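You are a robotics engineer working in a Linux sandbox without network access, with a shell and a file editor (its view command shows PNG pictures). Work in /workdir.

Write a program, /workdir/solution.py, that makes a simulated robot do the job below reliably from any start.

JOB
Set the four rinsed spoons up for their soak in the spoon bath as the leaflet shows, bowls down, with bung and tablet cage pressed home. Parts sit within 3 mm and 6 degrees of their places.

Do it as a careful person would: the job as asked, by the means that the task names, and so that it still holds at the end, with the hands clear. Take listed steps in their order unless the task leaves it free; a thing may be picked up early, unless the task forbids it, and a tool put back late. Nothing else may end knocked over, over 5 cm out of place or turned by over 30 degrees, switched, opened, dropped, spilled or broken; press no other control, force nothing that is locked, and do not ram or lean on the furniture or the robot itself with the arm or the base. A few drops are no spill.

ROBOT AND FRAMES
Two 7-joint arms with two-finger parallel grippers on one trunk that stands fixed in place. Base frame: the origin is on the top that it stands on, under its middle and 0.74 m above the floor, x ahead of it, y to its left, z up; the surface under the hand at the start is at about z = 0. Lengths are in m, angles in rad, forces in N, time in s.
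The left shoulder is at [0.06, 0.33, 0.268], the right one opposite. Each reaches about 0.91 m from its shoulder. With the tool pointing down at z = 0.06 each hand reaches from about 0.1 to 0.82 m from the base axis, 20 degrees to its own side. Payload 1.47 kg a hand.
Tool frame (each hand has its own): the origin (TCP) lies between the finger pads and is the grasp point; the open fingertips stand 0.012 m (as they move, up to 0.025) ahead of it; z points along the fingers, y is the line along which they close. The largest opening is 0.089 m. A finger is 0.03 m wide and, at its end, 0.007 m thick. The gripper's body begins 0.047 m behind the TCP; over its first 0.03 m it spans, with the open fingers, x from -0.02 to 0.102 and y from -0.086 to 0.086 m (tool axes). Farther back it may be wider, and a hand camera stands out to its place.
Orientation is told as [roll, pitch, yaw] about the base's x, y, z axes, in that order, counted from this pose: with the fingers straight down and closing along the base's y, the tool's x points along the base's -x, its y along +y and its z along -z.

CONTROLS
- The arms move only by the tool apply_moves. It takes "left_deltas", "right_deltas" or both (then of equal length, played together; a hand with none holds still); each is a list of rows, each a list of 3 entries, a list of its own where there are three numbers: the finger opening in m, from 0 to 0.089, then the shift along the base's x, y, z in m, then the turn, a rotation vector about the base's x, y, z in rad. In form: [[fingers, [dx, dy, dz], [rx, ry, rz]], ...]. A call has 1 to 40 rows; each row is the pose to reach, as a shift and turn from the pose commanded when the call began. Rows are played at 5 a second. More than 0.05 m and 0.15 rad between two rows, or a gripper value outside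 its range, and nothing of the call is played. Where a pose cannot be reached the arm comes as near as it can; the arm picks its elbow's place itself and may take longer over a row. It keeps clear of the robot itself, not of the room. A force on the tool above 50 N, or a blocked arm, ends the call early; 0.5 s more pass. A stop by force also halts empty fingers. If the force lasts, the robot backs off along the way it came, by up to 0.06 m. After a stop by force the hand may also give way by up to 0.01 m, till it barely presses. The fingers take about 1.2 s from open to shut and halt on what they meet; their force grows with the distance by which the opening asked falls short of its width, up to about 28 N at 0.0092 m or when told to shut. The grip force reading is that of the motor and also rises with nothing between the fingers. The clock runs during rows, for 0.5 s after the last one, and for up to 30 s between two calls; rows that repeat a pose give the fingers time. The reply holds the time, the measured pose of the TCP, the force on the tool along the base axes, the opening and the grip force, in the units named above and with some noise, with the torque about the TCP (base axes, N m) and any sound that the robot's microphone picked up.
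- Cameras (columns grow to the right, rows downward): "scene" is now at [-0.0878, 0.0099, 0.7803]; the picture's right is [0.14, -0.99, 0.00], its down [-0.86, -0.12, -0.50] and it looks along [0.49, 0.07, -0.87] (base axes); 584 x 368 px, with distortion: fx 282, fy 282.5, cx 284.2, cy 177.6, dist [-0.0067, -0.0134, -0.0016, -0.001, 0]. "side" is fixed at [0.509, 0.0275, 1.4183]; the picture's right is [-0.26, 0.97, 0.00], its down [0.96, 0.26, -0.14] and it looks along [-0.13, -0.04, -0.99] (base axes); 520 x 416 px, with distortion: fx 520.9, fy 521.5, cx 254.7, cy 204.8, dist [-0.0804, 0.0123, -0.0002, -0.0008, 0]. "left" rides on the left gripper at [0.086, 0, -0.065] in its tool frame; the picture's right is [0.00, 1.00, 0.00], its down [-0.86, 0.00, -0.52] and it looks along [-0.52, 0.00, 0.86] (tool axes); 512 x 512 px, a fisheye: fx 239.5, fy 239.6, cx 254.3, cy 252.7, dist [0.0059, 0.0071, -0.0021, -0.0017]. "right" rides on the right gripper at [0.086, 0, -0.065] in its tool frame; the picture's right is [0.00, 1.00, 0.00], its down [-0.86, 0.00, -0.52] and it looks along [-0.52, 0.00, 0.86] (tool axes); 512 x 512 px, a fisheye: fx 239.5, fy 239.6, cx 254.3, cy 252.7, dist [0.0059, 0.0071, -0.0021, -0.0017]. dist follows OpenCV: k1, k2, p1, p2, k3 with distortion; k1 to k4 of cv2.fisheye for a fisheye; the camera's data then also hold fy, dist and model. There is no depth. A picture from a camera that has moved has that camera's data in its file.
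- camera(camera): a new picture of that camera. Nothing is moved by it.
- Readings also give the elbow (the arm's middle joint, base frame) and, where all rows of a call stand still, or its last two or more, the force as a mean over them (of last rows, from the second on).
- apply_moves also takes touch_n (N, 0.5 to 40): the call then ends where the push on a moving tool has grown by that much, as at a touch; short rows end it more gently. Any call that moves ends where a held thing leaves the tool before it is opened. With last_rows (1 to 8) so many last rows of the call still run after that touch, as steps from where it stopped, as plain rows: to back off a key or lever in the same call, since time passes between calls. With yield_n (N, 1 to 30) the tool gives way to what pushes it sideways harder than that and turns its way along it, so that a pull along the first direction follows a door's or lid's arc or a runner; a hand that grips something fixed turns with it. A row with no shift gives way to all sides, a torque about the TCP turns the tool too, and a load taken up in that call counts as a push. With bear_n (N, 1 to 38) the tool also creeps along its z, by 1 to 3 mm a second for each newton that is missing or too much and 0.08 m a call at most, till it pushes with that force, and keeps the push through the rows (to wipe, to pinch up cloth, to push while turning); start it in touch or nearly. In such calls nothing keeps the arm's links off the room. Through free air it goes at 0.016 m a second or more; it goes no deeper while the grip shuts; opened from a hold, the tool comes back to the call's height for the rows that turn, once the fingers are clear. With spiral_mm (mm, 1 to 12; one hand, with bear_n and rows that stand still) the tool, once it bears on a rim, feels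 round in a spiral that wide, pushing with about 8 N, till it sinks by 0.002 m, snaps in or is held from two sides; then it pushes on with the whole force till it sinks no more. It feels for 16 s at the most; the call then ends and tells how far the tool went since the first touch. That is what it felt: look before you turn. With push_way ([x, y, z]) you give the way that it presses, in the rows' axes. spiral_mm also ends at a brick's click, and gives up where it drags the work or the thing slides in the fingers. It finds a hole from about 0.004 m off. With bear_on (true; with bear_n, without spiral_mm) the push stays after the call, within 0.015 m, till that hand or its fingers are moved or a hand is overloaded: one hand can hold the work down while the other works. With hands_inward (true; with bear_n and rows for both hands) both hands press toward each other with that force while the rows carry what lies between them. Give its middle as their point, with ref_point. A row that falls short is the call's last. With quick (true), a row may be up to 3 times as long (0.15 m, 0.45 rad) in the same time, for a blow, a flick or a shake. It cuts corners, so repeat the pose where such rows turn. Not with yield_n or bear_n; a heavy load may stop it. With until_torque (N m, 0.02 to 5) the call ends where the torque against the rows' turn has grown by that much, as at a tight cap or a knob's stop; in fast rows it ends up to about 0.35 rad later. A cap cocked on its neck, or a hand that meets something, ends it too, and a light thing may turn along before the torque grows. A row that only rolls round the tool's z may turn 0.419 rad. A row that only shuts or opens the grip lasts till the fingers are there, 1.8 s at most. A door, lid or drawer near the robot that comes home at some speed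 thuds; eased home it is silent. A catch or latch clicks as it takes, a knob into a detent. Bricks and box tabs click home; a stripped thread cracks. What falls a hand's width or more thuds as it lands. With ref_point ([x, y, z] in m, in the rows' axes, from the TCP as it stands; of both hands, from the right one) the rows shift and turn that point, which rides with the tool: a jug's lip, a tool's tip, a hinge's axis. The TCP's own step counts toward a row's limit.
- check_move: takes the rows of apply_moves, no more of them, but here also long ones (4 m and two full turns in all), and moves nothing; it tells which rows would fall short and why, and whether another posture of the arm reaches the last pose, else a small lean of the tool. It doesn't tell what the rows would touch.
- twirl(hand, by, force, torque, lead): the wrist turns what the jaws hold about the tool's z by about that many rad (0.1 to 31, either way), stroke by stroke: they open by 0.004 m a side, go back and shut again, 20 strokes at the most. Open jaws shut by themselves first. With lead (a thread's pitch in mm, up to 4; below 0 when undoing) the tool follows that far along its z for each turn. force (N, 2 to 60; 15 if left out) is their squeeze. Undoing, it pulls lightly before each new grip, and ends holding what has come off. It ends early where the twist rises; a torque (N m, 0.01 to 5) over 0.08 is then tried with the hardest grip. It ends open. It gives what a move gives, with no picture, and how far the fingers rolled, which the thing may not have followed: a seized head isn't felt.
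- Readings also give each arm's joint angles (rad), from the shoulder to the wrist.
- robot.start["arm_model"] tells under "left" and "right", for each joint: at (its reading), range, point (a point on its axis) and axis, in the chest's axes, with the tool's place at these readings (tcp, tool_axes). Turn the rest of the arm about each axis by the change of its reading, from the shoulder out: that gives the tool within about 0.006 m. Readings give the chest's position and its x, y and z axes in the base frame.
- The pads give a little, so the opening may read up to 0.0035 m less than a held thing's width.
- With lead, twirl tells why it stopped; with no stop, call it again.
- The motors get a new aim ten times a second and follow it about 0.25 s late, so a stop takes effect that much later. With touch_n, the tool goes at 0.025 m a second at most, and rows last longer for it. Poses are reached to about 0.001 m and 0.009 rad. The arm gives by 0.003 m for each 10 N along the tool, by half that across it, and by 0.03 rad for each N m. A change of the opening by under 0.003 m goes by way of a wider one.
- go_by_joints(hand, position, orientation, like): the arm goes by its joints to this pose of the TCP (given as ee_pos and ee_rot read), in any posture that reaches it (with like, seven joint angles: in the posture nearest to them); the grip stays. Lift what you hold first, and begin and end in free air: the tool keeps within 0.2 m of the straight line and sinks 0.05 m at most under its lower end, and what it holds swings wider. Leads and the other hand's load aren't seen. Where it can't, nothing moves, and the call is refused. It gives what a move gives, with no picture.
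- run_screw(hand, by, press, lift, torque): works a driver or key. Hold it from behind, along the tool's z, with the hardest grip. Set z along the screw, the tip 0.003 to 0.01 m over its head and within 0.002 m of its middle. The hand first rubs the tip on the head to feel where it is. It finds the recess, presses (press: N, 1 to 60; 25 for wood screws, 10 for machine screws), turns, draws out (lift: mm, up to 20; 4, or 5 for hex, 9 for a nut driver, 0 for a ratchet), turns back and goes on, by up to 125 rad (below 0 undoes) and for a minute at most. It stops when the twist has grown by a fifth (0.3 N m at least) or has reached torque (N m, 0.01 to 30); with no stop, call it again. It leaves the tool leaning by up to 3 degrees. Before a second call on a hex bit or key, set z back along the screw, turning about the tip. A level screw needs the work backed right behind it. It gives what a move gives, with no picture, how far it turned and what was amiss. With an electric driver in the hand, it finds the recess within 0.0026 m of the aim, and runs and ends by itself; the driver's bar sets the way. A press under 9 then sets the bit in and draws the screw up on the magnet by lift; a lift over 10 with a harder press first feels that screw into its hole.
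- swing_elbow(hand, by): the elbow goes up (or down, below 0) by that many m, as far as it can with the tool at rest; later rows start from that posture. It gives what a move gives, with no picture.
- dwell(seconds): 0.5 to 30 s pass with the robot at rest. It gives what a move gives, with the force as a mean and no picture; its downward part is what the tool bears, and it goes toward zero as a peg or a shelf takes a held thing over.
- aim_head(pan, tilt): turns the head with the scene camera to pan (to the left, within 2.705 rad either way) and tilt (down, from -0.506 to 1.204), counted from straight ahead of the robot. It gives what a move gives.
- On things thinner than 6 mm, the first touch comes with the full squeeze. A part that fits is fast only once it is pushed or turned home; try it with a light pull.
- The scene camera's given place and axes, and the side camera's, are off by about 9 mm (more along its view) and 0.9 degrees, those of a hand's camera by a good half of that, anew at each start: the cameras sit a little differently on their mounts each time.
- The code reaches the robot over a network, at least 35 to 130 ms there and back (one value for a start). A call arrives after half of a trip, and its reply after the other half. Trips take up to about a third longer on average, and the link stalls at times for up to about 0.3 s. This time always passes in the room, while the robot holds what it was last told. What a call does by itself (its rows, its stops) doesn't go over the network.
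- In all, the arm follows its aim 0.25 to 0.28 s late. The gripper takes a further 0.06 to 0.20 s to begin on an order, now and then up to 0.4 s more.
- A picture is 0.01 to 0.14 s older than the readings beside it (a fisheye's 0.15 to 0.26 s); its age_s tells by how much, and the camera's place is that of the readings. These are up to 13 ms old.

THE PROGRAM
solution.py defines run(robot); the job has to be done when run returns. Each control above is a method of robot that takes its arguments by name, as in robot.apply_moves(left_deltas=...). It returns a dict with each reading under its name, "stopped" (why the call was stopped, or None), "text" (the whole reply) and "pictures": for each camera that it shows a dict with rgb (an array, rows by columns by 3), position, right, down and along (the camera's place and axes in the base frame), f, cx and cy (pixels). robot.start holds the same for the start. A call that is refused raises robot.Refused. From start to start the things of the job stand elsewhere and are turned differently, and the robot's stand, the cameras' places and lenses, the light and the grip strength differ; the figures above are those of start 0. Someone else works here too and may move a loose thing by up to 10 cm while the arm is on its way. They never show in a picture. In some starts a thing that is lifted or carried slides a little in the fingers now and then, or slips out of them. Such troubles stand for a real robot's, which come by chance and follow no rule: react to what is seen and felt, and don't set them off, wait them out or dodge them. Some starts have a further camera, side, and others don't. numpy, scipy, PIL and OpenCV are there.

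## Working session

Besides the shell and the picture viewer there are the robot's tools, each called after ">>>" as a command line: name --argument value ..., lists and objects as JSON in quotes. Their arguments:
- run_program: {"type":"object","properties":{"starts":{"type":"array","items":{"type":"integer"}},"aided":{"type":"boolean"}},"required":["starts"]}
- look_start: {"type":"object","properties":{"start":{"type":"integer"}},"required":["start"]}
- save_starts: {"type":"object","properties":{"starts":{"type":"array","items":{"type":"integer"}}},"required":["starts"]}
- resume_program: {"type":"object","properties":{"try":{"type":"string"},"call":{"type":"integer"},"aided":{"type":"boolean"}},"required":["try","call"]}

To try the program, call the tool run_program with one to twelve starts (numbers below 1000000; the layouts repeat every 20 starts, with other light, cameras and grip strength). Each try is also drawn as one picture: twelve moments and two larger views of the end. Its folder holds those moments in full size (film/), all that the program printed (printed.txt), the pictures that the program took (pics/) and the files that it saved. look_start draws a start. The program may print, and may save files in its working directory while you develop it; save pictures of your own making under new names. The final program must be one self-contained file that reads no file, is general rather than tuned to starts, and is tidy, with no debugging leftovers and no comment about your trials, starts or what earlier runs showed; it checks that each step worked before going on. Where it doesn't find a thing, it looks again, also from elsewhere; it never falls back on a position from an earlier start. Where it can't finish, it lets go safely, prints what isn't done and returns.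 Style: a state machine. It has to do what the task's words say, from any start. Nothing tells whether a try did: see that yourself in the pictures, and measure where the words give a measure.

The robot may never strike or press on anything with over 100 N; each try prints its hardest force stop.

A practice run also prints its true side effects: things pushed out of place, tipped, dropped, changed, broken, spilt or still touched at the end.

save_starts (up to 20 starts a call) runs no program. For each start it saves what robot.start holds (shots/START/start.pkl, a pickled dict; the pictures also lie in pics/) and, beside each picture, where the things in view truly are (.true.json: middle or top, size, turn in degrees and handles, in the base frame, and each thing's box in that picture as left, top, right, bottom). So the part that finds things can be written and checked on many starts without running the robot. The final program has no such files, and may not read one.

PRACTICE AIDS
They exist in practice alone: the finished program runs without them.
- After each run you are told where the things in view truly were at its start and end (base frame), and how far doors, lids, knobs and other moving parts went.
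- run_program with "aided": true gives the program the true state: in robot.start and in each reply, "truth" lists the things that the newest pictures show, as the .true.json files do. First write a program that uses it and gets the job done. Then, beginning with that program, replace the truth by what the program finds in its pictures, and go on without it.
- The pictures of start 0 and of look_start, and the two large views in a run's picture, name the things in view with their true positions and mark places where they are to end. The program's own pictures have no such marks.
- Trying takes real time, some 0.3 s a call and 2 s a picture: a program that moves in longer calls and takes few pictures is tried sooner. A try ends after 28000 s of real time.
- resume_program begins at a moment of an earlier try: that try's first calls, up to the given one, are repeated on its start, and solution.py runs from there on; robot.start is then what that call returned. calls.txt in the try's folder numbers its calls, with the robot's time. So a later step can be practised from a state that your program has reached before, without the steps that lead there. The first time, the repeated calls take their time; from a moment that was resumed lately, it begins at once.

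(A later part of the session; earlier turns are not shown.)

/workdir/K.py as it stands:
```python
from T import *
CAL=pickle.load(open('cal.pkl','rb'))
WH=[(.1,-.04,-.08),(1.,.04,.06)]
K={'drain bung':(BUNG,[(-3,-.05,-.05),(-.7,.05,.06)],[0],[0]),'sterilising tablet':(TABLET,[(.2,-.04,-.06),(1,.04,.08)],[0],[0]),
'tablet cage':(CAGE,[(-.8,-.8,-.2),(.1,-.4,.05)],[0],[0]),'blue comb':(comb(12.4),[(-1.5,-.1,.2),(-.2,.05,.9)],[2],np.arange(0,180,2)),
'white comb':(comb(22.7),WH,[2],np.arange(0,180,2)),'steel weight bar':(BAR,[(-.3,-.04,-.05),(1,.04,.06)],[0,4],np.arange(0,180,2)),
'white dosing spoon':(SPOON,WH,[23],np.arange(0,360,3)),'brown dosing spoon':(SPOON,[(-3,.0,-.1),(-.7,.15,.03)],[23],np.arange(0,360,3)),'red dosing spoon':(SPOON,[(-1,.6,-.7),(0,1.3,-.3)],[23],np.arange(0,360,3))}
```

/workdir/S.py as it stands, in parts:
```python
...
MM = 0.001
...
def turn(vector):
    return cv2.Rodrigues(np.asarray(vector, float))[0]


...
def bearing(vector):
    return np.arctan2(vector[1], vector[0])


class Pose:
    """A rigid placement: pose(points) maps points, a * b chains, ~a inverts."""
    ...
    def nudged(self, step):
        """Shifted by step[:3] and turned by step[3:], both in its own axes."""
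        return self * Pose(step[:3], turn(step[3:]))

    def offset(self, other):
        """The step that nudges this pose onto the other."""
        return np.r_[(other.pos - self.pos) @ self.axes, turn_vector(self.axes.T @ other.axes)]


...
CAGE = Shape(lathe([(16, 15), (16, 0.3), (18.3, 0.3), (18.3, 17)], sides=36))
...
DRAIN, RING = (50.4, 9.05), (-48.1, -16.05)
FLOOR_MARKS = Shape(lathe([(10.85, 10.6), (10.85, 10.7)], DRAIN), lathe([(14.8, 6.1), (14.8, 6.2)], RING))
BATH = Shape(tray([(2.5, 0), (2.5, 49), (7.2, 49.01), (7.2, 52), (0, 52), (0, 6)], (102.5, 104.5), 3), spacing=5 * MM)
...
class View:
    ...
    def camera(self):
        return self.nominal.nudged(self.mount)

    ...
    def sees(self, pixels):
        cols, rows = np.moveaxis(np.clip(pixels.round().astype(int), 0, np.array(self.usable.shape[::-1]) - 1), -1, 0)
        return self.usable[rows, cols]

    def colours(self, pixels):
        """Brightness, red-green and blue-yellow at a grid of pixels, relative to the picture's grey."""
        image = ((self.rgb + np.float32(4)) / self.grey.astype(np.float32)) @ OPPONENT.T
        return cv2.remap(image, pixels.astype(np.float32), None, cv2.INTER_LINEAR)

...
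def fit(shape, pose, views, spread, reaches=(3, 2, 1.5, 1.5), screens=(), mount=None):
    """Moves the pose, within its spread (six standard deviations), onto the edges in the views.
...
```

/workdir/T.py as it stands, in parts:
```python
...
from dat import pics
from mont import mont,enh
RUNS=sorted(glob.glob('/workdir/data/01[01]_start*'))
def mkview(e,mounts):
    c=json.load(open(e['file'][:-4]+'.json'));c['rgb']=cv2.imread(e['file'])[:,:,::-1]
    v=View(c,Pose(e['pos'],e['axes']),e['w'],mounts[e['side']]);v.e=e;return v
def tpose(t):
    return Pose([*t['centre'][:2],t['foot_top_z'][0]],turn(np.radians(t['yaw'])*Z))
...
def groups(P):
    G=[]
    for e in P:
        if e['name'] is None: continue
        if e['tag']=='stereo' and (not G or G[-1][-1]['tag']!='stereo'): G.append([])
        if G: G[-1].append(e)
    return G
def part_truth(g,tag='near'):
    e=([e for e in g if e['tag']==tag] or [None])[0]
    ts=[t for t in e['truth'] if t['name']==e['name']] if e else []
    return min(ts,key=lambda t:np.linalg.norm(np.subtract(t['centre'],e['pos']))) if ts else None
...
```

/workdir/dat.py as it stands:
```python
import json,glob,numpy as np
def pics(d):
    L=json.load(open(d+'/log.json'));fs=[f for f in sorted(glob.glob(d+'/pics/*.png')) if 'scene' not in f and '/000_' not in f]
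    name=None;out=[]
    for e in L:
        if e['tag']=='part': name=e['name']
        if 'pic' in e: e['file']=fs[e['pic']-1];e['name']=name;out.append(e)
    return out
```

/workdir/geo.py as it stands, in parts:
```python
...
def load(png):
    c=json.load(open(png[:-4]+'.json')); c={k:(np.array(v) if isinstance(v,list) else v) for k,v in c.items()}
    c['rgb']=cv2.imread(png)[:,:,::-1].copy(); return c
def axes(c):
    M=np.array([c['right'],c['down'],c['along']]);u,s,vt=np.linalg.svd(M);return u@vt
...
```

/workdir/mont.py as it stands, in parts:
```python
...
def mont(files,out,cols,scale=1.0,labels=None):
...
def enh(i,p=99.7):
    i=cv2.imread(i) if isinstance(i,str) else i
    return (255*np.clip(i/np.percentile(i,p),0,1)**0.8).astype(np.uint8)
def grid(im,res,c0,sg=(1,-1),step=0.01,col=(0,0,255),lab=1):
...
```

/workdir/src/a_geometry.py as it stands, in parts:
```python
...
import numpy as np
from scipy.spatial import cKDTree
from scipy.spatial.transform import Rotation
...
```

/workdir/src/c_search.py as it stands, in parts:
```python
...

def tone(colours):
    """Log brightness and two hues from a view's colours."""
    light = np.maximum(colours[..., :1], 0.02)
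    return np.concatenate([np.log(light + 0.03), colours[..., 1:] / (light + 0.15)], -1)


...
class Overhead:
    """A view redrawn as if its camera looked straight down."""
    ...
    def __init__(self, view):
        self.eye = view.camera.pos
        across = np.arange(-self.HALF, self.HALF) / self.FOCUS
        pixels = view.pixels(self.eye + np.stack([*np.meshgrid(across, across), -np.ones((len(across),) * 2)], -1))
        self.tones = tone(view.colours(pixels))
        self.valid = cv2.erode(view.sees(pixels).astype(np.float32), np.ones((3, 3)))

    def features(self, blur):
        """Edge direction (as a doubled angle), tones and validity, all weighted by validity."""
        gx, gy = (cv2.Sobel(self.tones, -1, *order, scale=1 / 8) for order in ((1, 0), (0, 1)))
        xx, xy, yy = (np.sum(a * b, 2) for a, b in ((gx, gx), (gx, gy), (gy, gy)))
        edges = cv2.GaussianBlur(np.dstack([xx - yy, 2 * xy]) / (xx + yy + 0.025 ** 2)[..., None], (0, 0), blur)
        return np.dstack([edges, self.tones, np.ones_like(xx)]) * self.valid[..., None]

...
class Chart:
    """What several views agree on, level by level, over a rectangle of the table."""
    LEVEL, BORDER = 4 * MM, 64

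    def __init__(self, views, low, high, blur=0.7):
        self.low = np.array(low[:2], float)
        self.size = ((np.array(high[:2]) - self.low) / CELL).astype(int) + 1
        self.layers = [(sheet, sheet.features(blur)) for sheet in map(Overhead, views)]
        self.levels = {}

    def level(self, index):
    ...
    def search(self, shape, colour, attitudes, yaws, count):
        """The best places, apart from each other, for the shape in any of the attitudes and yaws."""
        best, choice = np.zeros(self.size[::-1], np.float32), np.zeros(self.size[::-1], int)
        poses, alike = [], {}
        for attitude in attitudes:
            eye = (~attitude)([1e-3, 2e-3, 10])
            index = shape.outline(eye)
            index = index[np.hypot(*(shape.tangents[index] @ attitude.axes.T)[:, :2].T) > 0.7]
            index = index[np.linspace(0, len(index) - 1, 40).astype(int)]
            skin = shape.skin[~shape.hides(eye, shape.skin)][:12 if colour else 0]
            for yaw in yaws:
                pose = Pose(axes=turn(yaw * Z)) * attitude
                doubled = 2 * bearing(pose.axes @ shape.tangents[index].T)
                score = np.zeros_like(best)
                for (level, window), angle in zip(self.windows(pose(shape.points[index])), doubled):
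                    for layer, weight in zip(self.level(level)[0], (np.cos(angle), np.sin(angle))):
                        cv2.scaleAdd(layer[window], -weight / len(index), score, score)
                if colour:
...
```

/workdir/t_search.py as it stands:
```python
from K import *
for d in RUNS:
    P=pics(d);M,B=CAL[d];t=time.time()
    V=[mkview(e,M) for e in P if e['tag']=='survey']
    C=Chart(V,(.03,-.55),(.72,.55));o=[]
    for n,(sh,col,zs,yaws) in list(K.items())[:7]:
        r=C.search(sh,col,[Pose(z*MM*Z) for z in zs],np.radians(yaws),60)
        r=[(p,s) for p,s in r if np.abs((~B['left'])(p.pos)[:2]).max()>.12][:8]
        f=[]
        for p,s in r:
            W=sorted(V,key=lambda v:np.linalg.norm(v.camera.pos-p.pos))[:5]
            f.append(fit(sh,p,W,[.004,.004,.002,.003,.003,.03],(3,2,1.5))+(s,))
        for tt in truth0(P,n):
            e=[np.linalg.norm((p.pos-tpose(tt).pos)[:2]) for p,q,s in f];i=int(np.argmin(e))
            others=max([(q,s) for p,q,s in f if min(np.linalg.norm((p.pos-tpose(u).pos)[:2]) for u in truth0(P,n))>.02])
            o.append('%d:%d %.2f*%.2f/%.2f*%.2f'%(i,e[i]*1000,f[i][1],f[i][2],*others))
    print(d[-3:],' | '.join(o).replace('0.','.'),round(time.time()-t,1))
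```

View /workdir/pics/a.png

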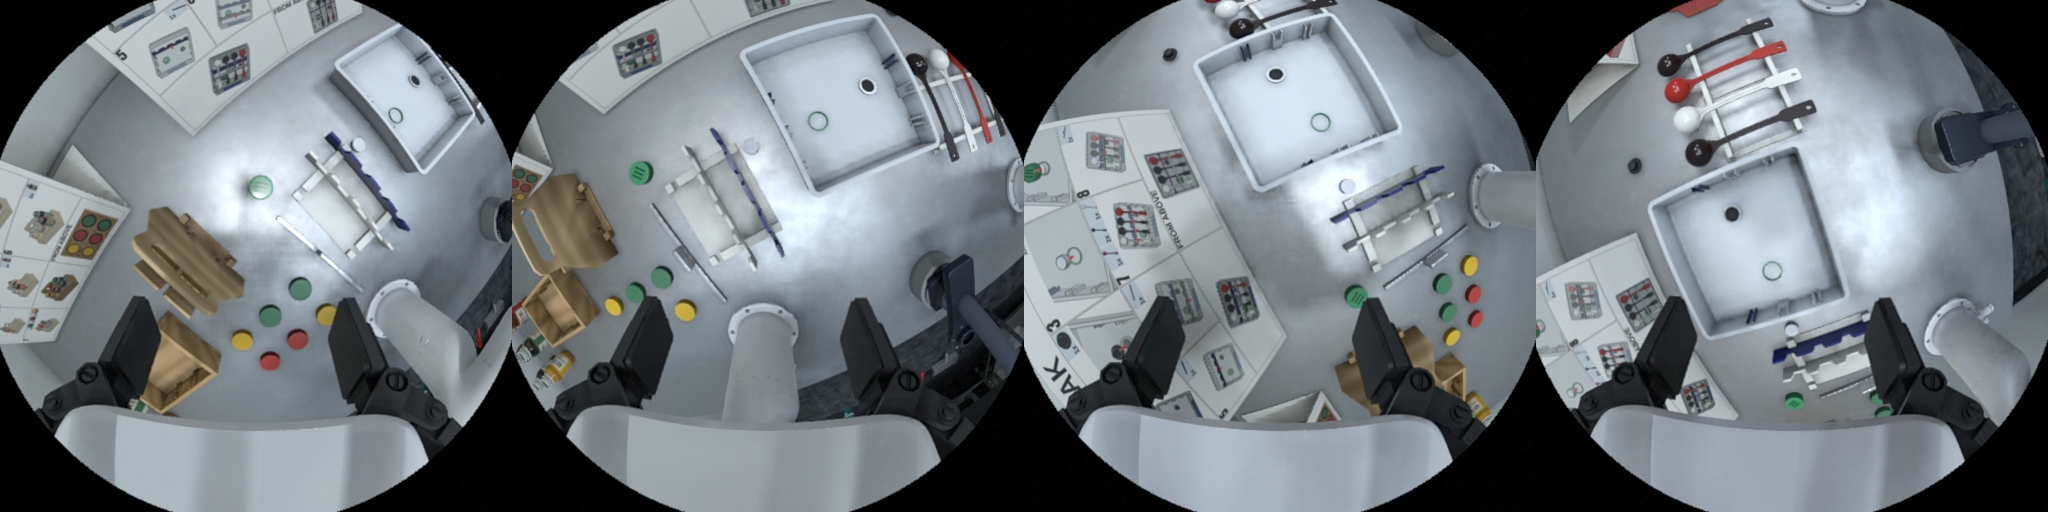

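```bash
cd /workdir && python3 - <<'E'
s=open('src/c_search.py').read()
s=s.replace("""        across = np.arange(-self.HALF, self.HALF) / self.FOCUS
        pixels = view.pixels(self.eye + np.stack([*np.meshgrid(across, across), -np.ones((len(across),) * 2)], -1))
        self.tones = tone(view.colours(pixels))
        self.valid = cv2.erode(view.sees(pixels).astype(np.float32), np.ones((3, 3)))
""","""        u, v = np.mgrid[-self.HALF:self.HALF, -self.HALF:self.HALF][::-1] / self.FOCUS
        pixels = view.pixels(self.eye + np.dstack([u, v, -np.ones_like(u)]))
        self.tones = tone(view.colours(pixels))
        self.valid = cv2.erode(view.sees(pixels).astype(np.float32), np.ones((3, 3)))
        self.trust = self.valid / (1 + (u ** 2 + v ** 2) ** 3).astype(np.float32)
""")
s=s.replace("""        \"\"\"Edge direction (as a doubled angle), tones and validity, all weighted by validity.\"\"\"""","""        \"\"\"Edge direction (as a doubled angle), tones and ones, all weighted by trust.\"\"\"""")
s=s.replace("* self.valid[..., None]","* self.trust[..., None]")
s=s.replace("""            index = index[np.linspace(0, len(index) - 1, 40).astype(int)]
""","""            lengthwise = np.abs(shape.tangents[index, 0]) > 0.95
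            index = np.r_[some(index[lengthwise], 28), some(index[~lengthwise], 16)]
""")
s=s.replace('''def tone(colours):''','''def some(items, count):
    """At most that many of the items, evenly spread."""
    return items[np.linspace(0, len(items) - 1, min(count, len(items))).astype(int)]


def tone(colours):''')
open('src/c_search.py','w').write(s)
E
sed -i "s/\[(-.3,-.04,-.05),(1,.04,.06)\]/[(-.6,-.04,-.05),(1,.04,.06)]/" K.py; python3 t_search.py
```

```text
rt2 0:0 .54*.58/.28*.12 | 0:1 .58*.67/.28*.25 | 0:0 .74*.75/.71*.15 | 0:0 .43*.27/.28*.18 | 0:0 .41*.36/.31*.26 | 0:0 .40*.42/.21*.31 | 0:0 .56*.50/.18*.32 9.0
t10 0:0 .66*.59/.37*.23 | 0:0 .68*.70/.22*.27 | 0:1 .72*.79/.72*.15 | 0:0 .46*.36/.31*.19 | 0:1 .42*.31/.29*.25 | 0:1 .38*.48/.21*.31 | 0:1 .54*.49/.20*.34 8.5
t14 0:0 .63*.57/.19*.20 | 0:1 .62*.52/.28*.37 | 0:1 .79*.71/.72*.14 | 0:1 .48*.35/.31*.21 | 0:1 .49*.30/.34*.21 | 0:2 .54*.40/.23*.30 | 0:0 .49*.47/.35*.30 8.6
t17 0:0 .45*.40/.18*.18 | 0:0 .58*.68/.28*.38 | 0:0 .77*.82/.72*.15 | 0:0 .48*.37/.32*.19 | 0:0 .41*.30/.27*.22 | 0:0 .48*.42/.20*.29 | 0:2 .52*.48/.34*.32 9.0
rt4 0:1 .64*.62/.18*.18 | 0:0 .69*.60/.28*.25 | 0:0 .77*.83/.75*.15 | 0:0 .49*.35/.32*.19 | 0:0 .46*.32/.31*.26 | 0:0 .40*.43/.24*.28 | 0:1 .53*.50/.37*.30 9.0
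rt5 0:0 .60*.55/.23*.11 | 0:0 .57*.67/.28*.25 | 0:0 .76*.75/.68*.13 | 0:1 .48*.29/.32*.17 | 0:0 .40*.29/.30*.20 | 0:0 .41*.40/.24*.28 | 0:0 .53*.52/.19*.33 7.0
rt6 0:0 .63*.59/.19*.19 | 0:0 .58*.66/.25*.33 | 0:0 .70*.79/.72*.15 | 0:0 .43*.34/.28*.18 | 0:1 .39*.28/.26*.21 | 0:1 .43*.45/.22*.29 | 0:0 .53*.49/.37*.30 7.7
rt7 0:0 .65*.55/.25*.14 | 0:2 .52*.69/.20*.28 | 0:1 .69*.77/.67*.57 | 0:0 .42*.35/.29*.19 | 0:1 .37*.30/.28*.23 | 0:1 .32*.46/.18*.28 | 0:1 .52*.49/.37*.32 10.0
```

```bash
cd /workdir && cat > t_show.py <<'E'
from T import *
CAL=pickle.load(open('cal.pkl','rb'));ims=[]
for d in RUNS:
    P=pics(d);M,B=CAL[d]
    for g in groups(P):
        if g[0]['name']!='tablet cage': continue
        t=part_truth(g)
        if not t: continue
        V=[mkview(e,M) for e in g if e['tag'] in('stereo','hover','near')]
        p,q=fit(CAGE,tpose(t),V,[.005,.005,.005,.003,.003,.0001])
        u=(np.arange(250)-124.5)*.0002;G=np.dstack([*np.meshgrid(u,u),np.full((250,250),.017)])
        for v in (V[0],V[-1]):
            ims.append(grid(enh(cv2.remap(v.rgb[:,:,::-1].copy(),v.pixels(p(G)).astype(np.float32),None,cv2.INTER_CUBIC)),.0002,(0,0),(1,1),.005,lab=2))
mont(ims,'pics/a.png',6,1.3)
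E
sed -i 's/from mont import mont,enh/from mont import mont,enh,grid/' T.py; python3 t_show.py
```

```text
(no output)
```

View /workdir/pics/a.png

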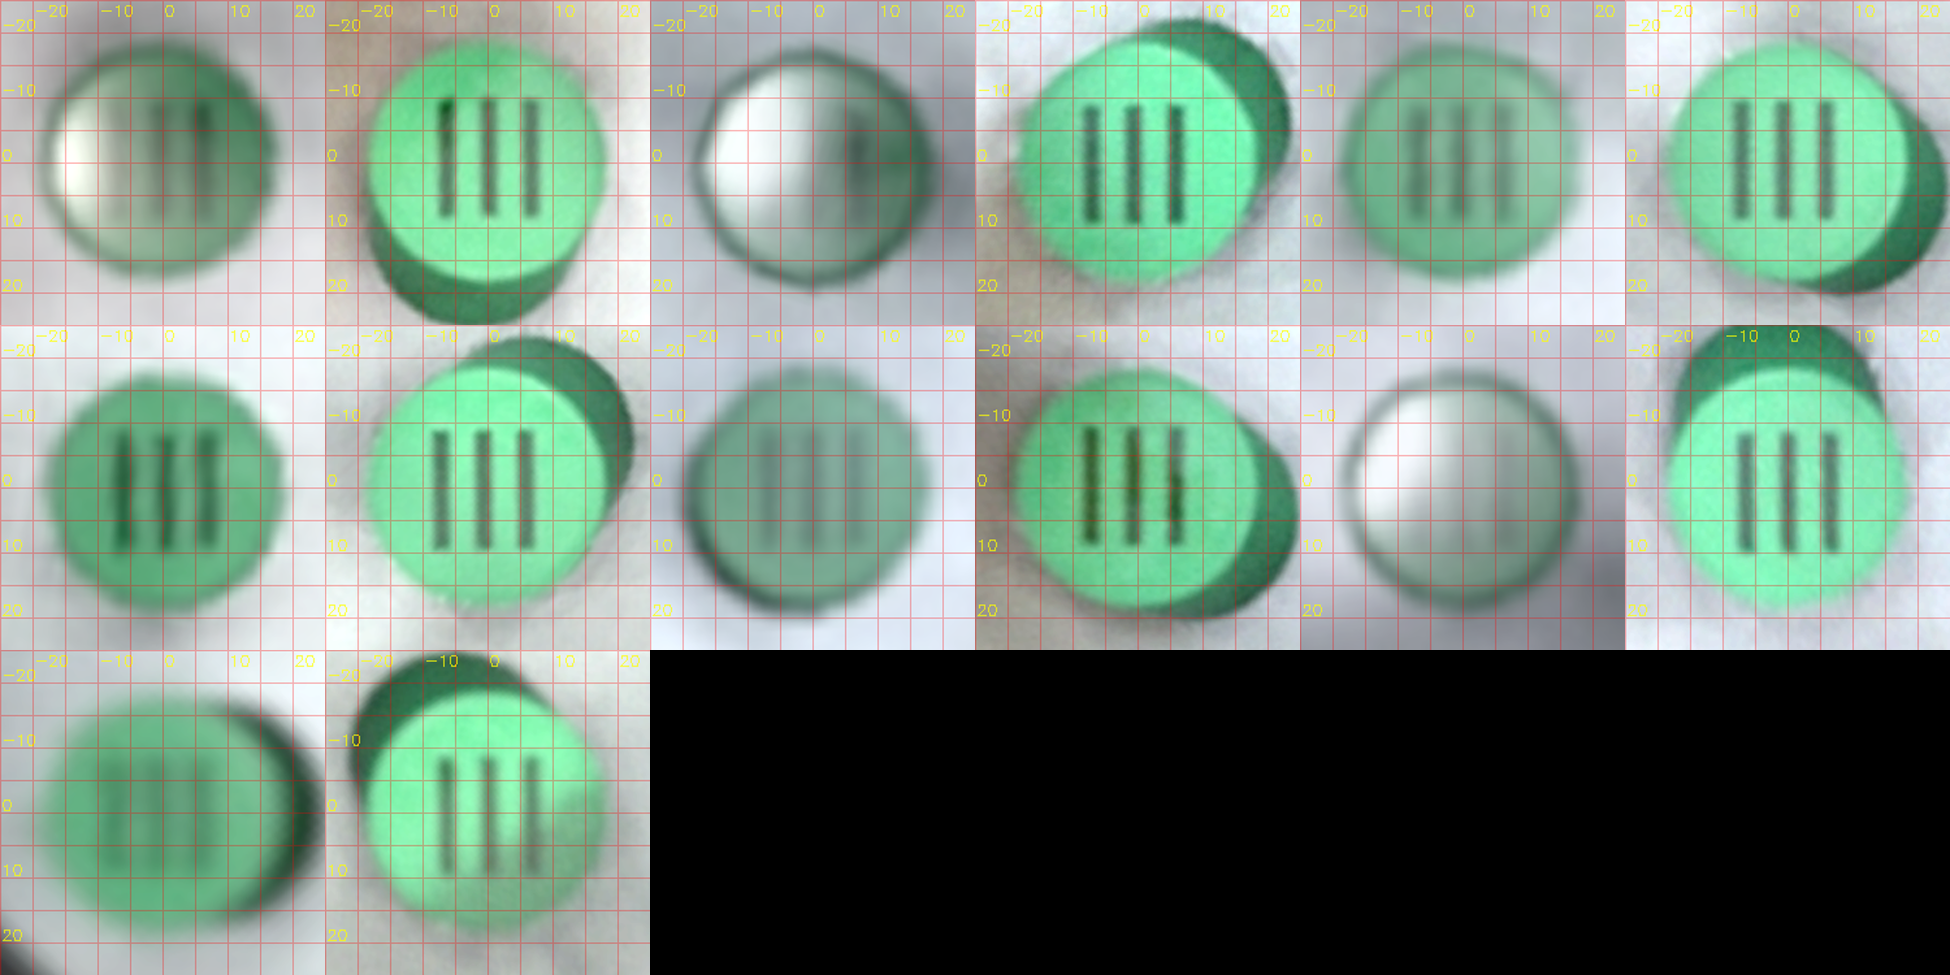

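```bash
cd /workdir && sed -i 's/LEVEL, BORDER = 4 \* MM, 64/LEVEL, BORDER = 4 * MM, 66/' src/c_search.py && cat >> src/c_search.py <<'E'


def find_bath(views, low, high, rough=False):
    """The bath's pose, up to a quarter turn, and its score; rough allows for an uncorrected mount."""
    places = Chart(views, low, high, blur=2).search(BATH, None, [Pose()], np.radians(np.arange(0, 90, 2)), 2)
    spread = [0.01, 0.01, 0.01, 0.01, 0.01, 0.05] if rough else [0.01, 0.01, 0.001, 0.001, 0.001, 0.05]
    fits = [fit(BATH, pose.nudged([0, 0, 0, 0, 0, yaw]), views, spread, (8, 5, 3, 2)) for pose, _ in places for yaw in (0, np.pi / 2)]
    return max(fits, key=lambda found: found[1], default=(None, 0.0))


def quarter_turns(pose):
    return [pose.nudged([0, 0, 0, 0, 0, n * np.pi / 2]) for n in range(4)]


def upright(pose, height=0.0):
    return Pose([*pose.pos[:2], height], turn(bearing(pose.axes[:, 0]) * Z))


def calibrate(views, guess):
    """Corrects the mount that the views share from the empty bath; returns the bath's pose and score."""
    sightings = [(view, *find_bath([view], guess.pos - 0.04, guess.pos + 0.04, rough=True)) for view in views[-4:]]
    sightings = [(view, pose) for view, pose, score in sightings if score > 0.3]
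    if not sightings:
        return guess, 0.0
    drain = np.array([[*DRAIN, 8]]) * MM
    turned = [min(quarter_turns(pose), key=lambda p: view.colours(view.pixels(p(drain))[None])[0, 0, 0]
                  + 9 * ~view.sees(view.pixels(p(drain)))[0]) for view, pose in sightings]
    typical = min(turned, key=lambda a: sum(abs(a.offset(b)[5]) for b in turned))
    pose = upright(Pose(np.mean([p.pos for p in turned], 0), typical.axes))
    pose, marks = fit(FLOOR_MARKS, pose, views, [0.01, 0.01, 2e-4, 2e-4, 2e-4, 0.1], (12, 10, 8, 6, 4, 3), mount=views[0].mount)
    pose, rim = fit(BATH, pose, views, [0.01, 0.01, 0.002, 0.002, 0.002, 0.1], (4, 3, 2, 1.5, 1.5), mount=views[0].mount)
    return pose, min(marks, rim)
E
cat > t_cal2.py <<'E'
from T import *
CAL=pickle.load(open('cal.pkl','rb'));rng=np.random.default_rng(int(sys.argv[1]))
for d in RUNS:
    P=pics(d);M0,B=CAL[d];M={s:np.zeros(6) for s in M0}
    for s in M:
        V=[mkview(e,M) for e in P if e['side']==s and e['tag'] in('calib','survey')];t=time.time()
        m=np.r_[rng.normal(size=3)*.008,rng.normal(size=3)*.012]
        for v in V: v.nominal=v.nominal.nudged(M0[s])*~Pose().nudged(m)
        F=[find_bath([v],(.1,-.2),(.5,.2),True) for v in V[1:4]]
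        g=max(F,key=lambda f:f[1])[0]
        p,q=calibrate(V,g)
        print(d[-3:],s[0],[(round(float(f[1]),2),int(np.linalg.norm(f[0].pos-B[s].pos)*1000)) for f in F],(m*1000).round(),((M[s]-m)*1000).round(1),(B[s].offset(p)*1000).round(1),round(q,2),round(time.time()-t,1))
E
python3 t_cal2.py 0
```

```text
rt2 l [(0.81, 5), (0.75, 4), (0.81, 5)] [ 1. -1.  5.  1. -6.  4.] [-0.  0. -0.  0.  0. -0.] [-0.  0.  0.  0. -0.  0.] 0.73 2.8
rt2 r [(0.6, 11), (0.25, 213), (0.83, 15)] [ 10.   8.  -6. -15.  -7.   0.] [-0.  0. -0.  0.  0.  0.] [ 0. -0. -0. -0.  0. -0.] 0.65 2.9
t10 l [(0.8, 23), (0.82, 23), (0.82, 23)] [-19.  -2. -10.  -9.  -7.  -4.] [ 14.2   0.2  22.2   9.7  38.4 -22.6] [-5.8  8.9  1.9  2.6 -0.5 31.6] 0.13 2.7
t10 r [(0.64, 3), (0.84, 9), (0.82, 4)] [ 3.  8. -1. 16. -8.  4.] [ 0.  -0.  -0.  -0.1 -0.  -0. ] [-0. -0. -0. -0. -0. -0.] 0.75 2.8
t14 l [(0.75, 8), (0.8, 8), (0.57, 11)] [  7.   1.  -6. -11.  -5.   3.] [ 0.   0.  -0.   0.1 -0.  -0. ] [ 0.  0.  0. -0.  0. -0.] 0.72 2.1
t14 r [(0.68, 7), (0.78, 7), (0.83, 14)] [-8. -2. -1.  6.  3.  4.] [ 0.  0. -0. -0.  0. -0.] [ 0.   0.   0.   0.1 -0.  -0. ] 0.74 2.7
t17 l [(0.83, 9), (0.74, 5), (0.78, 11)] [ -5.  -1.   6.  18. -15.  18.] [-0.  -0.1 -0.  -0.3  0.2 -0.1] [-0.   0.   0.  -0.1  0.   0.2] 0.73 2.3
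t17 r [(0.73, 22), (0.69, 25), (0.81, 21)] [11.  6.  2. -4. 17. 24.] [ -6.4 -15.3  23.   -7.5 -39.1  12.6] [ -6.5   2.7  -0.9  -1.6   2.6 -32.9] 0.19 2.4
rt4 l [(0.75, 22), (0.69, 31), (0.83, 22)] [ 14.  11.   3. -14.  -0.   8.] [ -5.7 -20.   -1.2  23.4 -41.7  14.2] [  2.1  -3.1  -3.8  -0.7   2.8 -45.2] 0.08 3.1
rt4 r [(0.74, 15), (0.37, 17), (0.87, 15)] [-10.   3.   3.   8. -14.  -8.] [-0.  -0.   0.  -0.1  0.   0. ] [ 0. -0. -0.  0.  0. -0.] 0.71 2.3
rt5 l [(0.74, 14), (0.69, 13), (0.72, 11)] [-3. -9. 14. -6.  4. -3.] [ 0.   0.  -0.   0.  -0.1  0. ] [ 0.  0.  0.  0. -0. -0.] 0.71 2.2
rt5 r [(0.73, 25), (0.36, 206), (0.85, 25)] [ 13.  11.   5. -26.   1.   8.] [-22.6 -20.6   2.6  -1.8  19.5 -17.3] [   2.1   -4.2    1.1   -0.9    2.3 -128.2] 0.12 1.9
rt6 l [(0.66, 14), (0.68, 18), (0.82, 16)] [  8.  -5.  15. -16.  -8.  11.] [ 0.  0. -0.  0. -0. -0.] [-0. -0.  0. -0.  0. -0.] 0.71 1.9
rt6 r [(0.74, 22), (0.22, 14), (0.86, 19)] [  0.  16.   2.  -8.  -5. -13.] [ -3.5 -21.9   4.9  21.7  14.5   2.6] [   1.    -2.2    0.3    1.5   -3.6 -105.8] 0.1 2.1
rt7 l [(0.8, 12), (0.69, 9), (0.74, 12)] [-10.   5.   5.  16.  -9.  20.] [-0.  -0.   0.  -0.1  0.1 -0.1] [ 0.   0.  -0.  -0.   0.   0.2] 0.63 2.2
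rt7 r [(0.73, 13), (0.26, 8), (0.81, 16)] [-2. 13. -3. -9.  3. 12.] [-0.  0.  0.  0.  0. -0.] [-0. -0. -0.  0.  0.  0.] 0.71 2.2
```

```bash
cd /workdir && python3 - <<'E'
s=open('src/c_search.py').read()
s=s[:s.index('def quarter_turns')]+'''def nearest_turn(pose, like):
    """The quarter turn of the pose that is nearest to the other."""
    return pose.nudged([0, 0, 0, 0, 0, np.round(pose.offset(like)[5] / (np.pi / 2)) * np.pi / 2])


def calibrate(views, guess):
    """Corrects the mount that the views share from the empty bath; returns the bath's pose and score."""
    mount, corners = views[0].mount, np.array([[-105, -105, 52], [105, -105, 52], [105, 105, 52], [-105, 105, 52]]) * MM
    sightings = [(view, *find_bath([view], guess.pos - 0.06, guess.pos + 0.06, rough=True)) for view in views]
    sightings = [(view.nominal, ~view.camera * nearest_turn(pose, guess)) for view, pose, score in sightings if score > 0.5]
    if len(sightings) < 3:
        return guess, 0.0

    def misfit(steps):
        places = [(camera.nudged(steps[:6]) * seen)(corners) for camera, seen in sightings]
        return np.r_[np.ravel(places - (guess + steps[6:9]).nudged([0, 0, 0, 0, 0, steps[9]])(corners)) / (2 * MM),
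                     steps[:6] / 0.01, (guess.pos[2] + steps[8]) / MM]

    guess = Pose(guess.pos, turn(bearing(guess.axes[:, 0]) * Z))
    steps = least_squares(misfit, np.zeros(10), loss="soft_l1", x_scale=0.01).x
    mount[:] = steps[:6]

    def drain_light(pose):
        spots = [(view, view.pixels(pose([[*DRAIN, 8]] * np.array(MM)))) for view in views]
        return np.median([view.colours(spot[None])[0, 0, 0] for view, spot in spots if view.sees(spot)[0]] or [9])

    pose = min(((guess + steps[6:9]).nudged([0, 0, 0, 0, 0, steps[9] + n * np.pi / 2]) for n in range(4)), key=drain_light)
    pose, marks = fit(FLOOR_MARKS, pose + -pose.pos[2] * Z, views, [0.01, 0.01, 2e-4, 2e-4, 2e-4, 0.1], (8, 6, 4, 3), mount=mount)
    pose, rim = fit(BATH, pose, views, [0.01, 0.01, 0.002, 0.002, 0.002, 0.1], (4, 3, 2, 1.5, 1.5), mount=mount)
    return pose, min(marks, rim)
'''
open('src/c_search.py','w').write(s)
s=open('src/a_geometry.py').read()
s=s.replace("from scipy.spatial import","from scipy.optimize import least_squares\nfrom scipy.spatial import")
open('src/a_geometry.py','w').write(s)
E
python3 t_cal2.py 0 | cut -c1-7,40-; python3 t_cal2.py 1 | awk '{print $(NF-1)}' | tr '\n' ' '
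```

```text
rt2 l [ [ 1. -1.  5.  1. -6.  4.] [-0.  0. -0.  0.  0. -0.] [-0.  0.  0.  0. -0.  0.] 0.72 2.5
rt2 r [5)] [ 10.   8.  -6. -15.  -7.   0.] [-0.  0. -0.  0.  0.  0.] [ 0. -0. -0. -0.  0. -0.] 0.71 3.1
t10 l [)] [-19.  -2. -10.  -9.  -7.  -4.] [ 0.  0.  0.  0. -0.  0.] [-0.  0.  0.  0.  0. -0.] 0.71 2.9
t10 r [ [ 3.  8. -1. 16. -8.  4.] [ 0.  -0.   0.  -0.1 -0.  -0. ] [-0.  0. -0. -0. -0. -0.] 0.75 2.6
t14 l [ [  7.   1.  -6. -11.  -5.   3.] [ 0.   0.  -0.   0.1 -0.  -0. ] [ 0.  0.  0. -0.  0. -0.] 0.72 2.5
t14 r [] [-8. -2. -1.  6.  3.  4.] [ 0.  0. -0.  0.  0. -0.] [ 0.   0.   0.   0.1 -0.   0. ] 0.74 2.5
t17 l [] [ -5.  -1.   6.  18. -15.  18.] [-0.  -0.1 -0.  -0.3  0.2 -0.1] [-0.   0.   0.  -0.1  0.   0.1] 0.73 2.9
t17 r [1)] [11.  6.  2. -4. 17. 24.] [ 0.  -0.  -0.  -0.1 -0.  -0. ] [ 0. -0. -0.  0.  0.  0.] 0.73 3.4
rt4 l [2)] [ 14.  11.   3. -14.  -0.   8.] [ 0.   0.  -0.   0.1 -0.   0. ] [ 0.   0.   0.  -0.  -0.  -0.1] 0.74 2.7
rt4 r [5)] [-10.   3.   3.   8. -14.  -8.] [-0. -0. -0. -0.  0.  0.] [ 0. -0. -0.  0. -0. -0.] 0.74 2.8
rt5 l [1)] [-3. -9. 14. -6.  4. -3.] [ 0.   0.  -0.   0.  -0.1  0. ] [ 0.  0.  0.  0. -0. -0.] 0.7 3.1
rt5 r [25)] [ 13.  11.   5. -26.   1.   8.] [-0.   0.  -0.   0.1  0.1 -0. ] [-0. -0.  0.  0. -0.  0.] 0.7 4.2
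rt6 l [6)] [  8.  -5.  15. -16.  -8.  11.] [ 0.  0. -0.  0. -0. -0.] [-0. -0.  0. -0.  0. -0.] 0.71 4.3
rt6 r [9)] [  0.  16.   2.  -8.  -5. -13.] [-0. -0.  0. -0.  0.  0.] [ 0.  -0.  -0.  -0.   0.  -0.1] 0.71 3.5
rt7 l [] [-10.   5.   5.  16.  -9.  20.] [-0.  -0.   0.  -0.1  0.1 -0.1] [ 0.   0.  -0.  -0.   0.   0.2] 0.63 2.6
rt7 r [)] [-2. 13. -3. -9.  3. 12.] [-0.  0.  0.  0.  0. -0.] [-0. -0. -0.  0.  0.  0.] 0.71 2.5
0.73 0.71 0.71 0.75 0.73 0.74 0.73 0.73 0.74 0.74 0.71 0.7 0.71 0.71 0.63 0.71 
```

```bash
cd /workdir && cat >> src/c_search.py <<'E'


def relief(views):
    """Points on whatever stands on the table, by stereo between level views a few centimetres apart."""
    first, *others = sheets = [Overhead(view) for view in views]
    images = [s.tones - cv2.GaussianBlur(s.tones, (0, 0), 4) for s in sheets]
    size, top = first.valid.shape, first.eye[2]
    heights = top - 1 / np.arange(1 / (top + 0.02), 1 / 0.08, 0.07)
    costs = np.zeros((len(heights), *size), np.float16)
    for cost, height in zip(costs, heights):
        errors = []
        for sheet, image in zip(others, images[1:]):
            scale = (top - height) / (sheet.eye[2] - height)
            warp = np.c_[np.eye(2) * scale, first.HALF * (1 - scale) + (first.eye - sheet.eye)[:2] * first.FOCUS / (sheet.eye[2] - height)]
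            moved, valid = (cv2.warpAffine(a, warp, size, flags=cv2.INTER_LINEAR | cv2.WARP_INVERSE_MAP) for a in (image, sheet.valid))
            gap, power = (cv2.blur(cv2.transform(a, np.ones((1, 3))), (7, 7)) for a in ((moved - images[0]) ** 2, moved ** 2 + images[0] ** 2))
            errors.append(np.where(valid > 0.99, (gap + 0.0005) / (power + 0.0005), 1))
        cost[:] = np.mean(errors, 0)
    best = costs.argmin(0)
    slope = np.hypot(*(cv2.Sobel(first.tones[..., 0], -1, *order, scale=1 / 8) for order in ((1, 0), (0, 1))))
    rows, cols = np.nonzero((costs.min(0) < 0.2) & (slope > 0.03) & (first.valid > 0) & (heights[best] > 8 * MM))
    best, costs = best[rows, cols], costs[:, rows, cols]
    rival = np.where(np.abs(np.arange(len(heights))[:, None] - best) > 4, costs, 1).min(0)
    rays = np.c_[(cols - first.HALF) / first.FOCUS, (rows - first.HALF) / first.FOCUS, -np.ones(len(rows))]
    points = (first.eye + rays * (top - heights[best])[:, None])[rival > 2 * costs.min(0) + 0.1]
    return points[cKDTree(points).query_ball_point(points, 8 * MM, return_length=True) > 8]
E
cat > t_st.py <<'E'
from T import *
CAL=pickle.load(open('cal.pkl','rb'));ims=[]
for a in sys.argv[1:]:
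    r,n=a.split(':');d=[x for x in RUNS if x.endswith('start'+r)][0]
    P=pics(d);M,B=CAL[d]
    g=[g for g in groups(P) if n in g[0]['name']][0]
    V=[mkview(e,M) for e in g if e['tag']=='stereo'];t=time.time();V=[V[1],V[0],V[2]]
    pts=relief(V);print(len(pts),time.time()-t)
    im=enh(V[0].rgb[:,:,::-1]).copy();px=V[0].pixels(pts).round().astype(int)
    col=cv2.applyColorMap((np.clip(pts[:,2]/.2,0,1)**.6*255).astype(np.uint8)[:,None],cv2.COLORMAP_TURBO)[:,0]
    im[px[:,1],px[:,0]]=col
    top=np.zeros((512,512,3),np.uint8);c=V[0].camera.pos
    for k in np.argsort(pts[:,2]): cv2.circle(top,(int(256-(pts[k,1]-c[1])*700),int(256-(pts[k,0]-c[0])*700)),1,col[k].tolist(),-1)
    ims+=[im,top]
mont(ims,'pics/a.png',4)
E
python3 t_st.py 4:cage 6:bung 6:blue 17:bung 14:tablet 10:tablet
```

```text
30163 2.9811360836029053
22520 2.836747407913208
23434 2.432386875152588
27912 2.3637540340423584
30856 2.917346239089966
23949 2.3105061054229736
```

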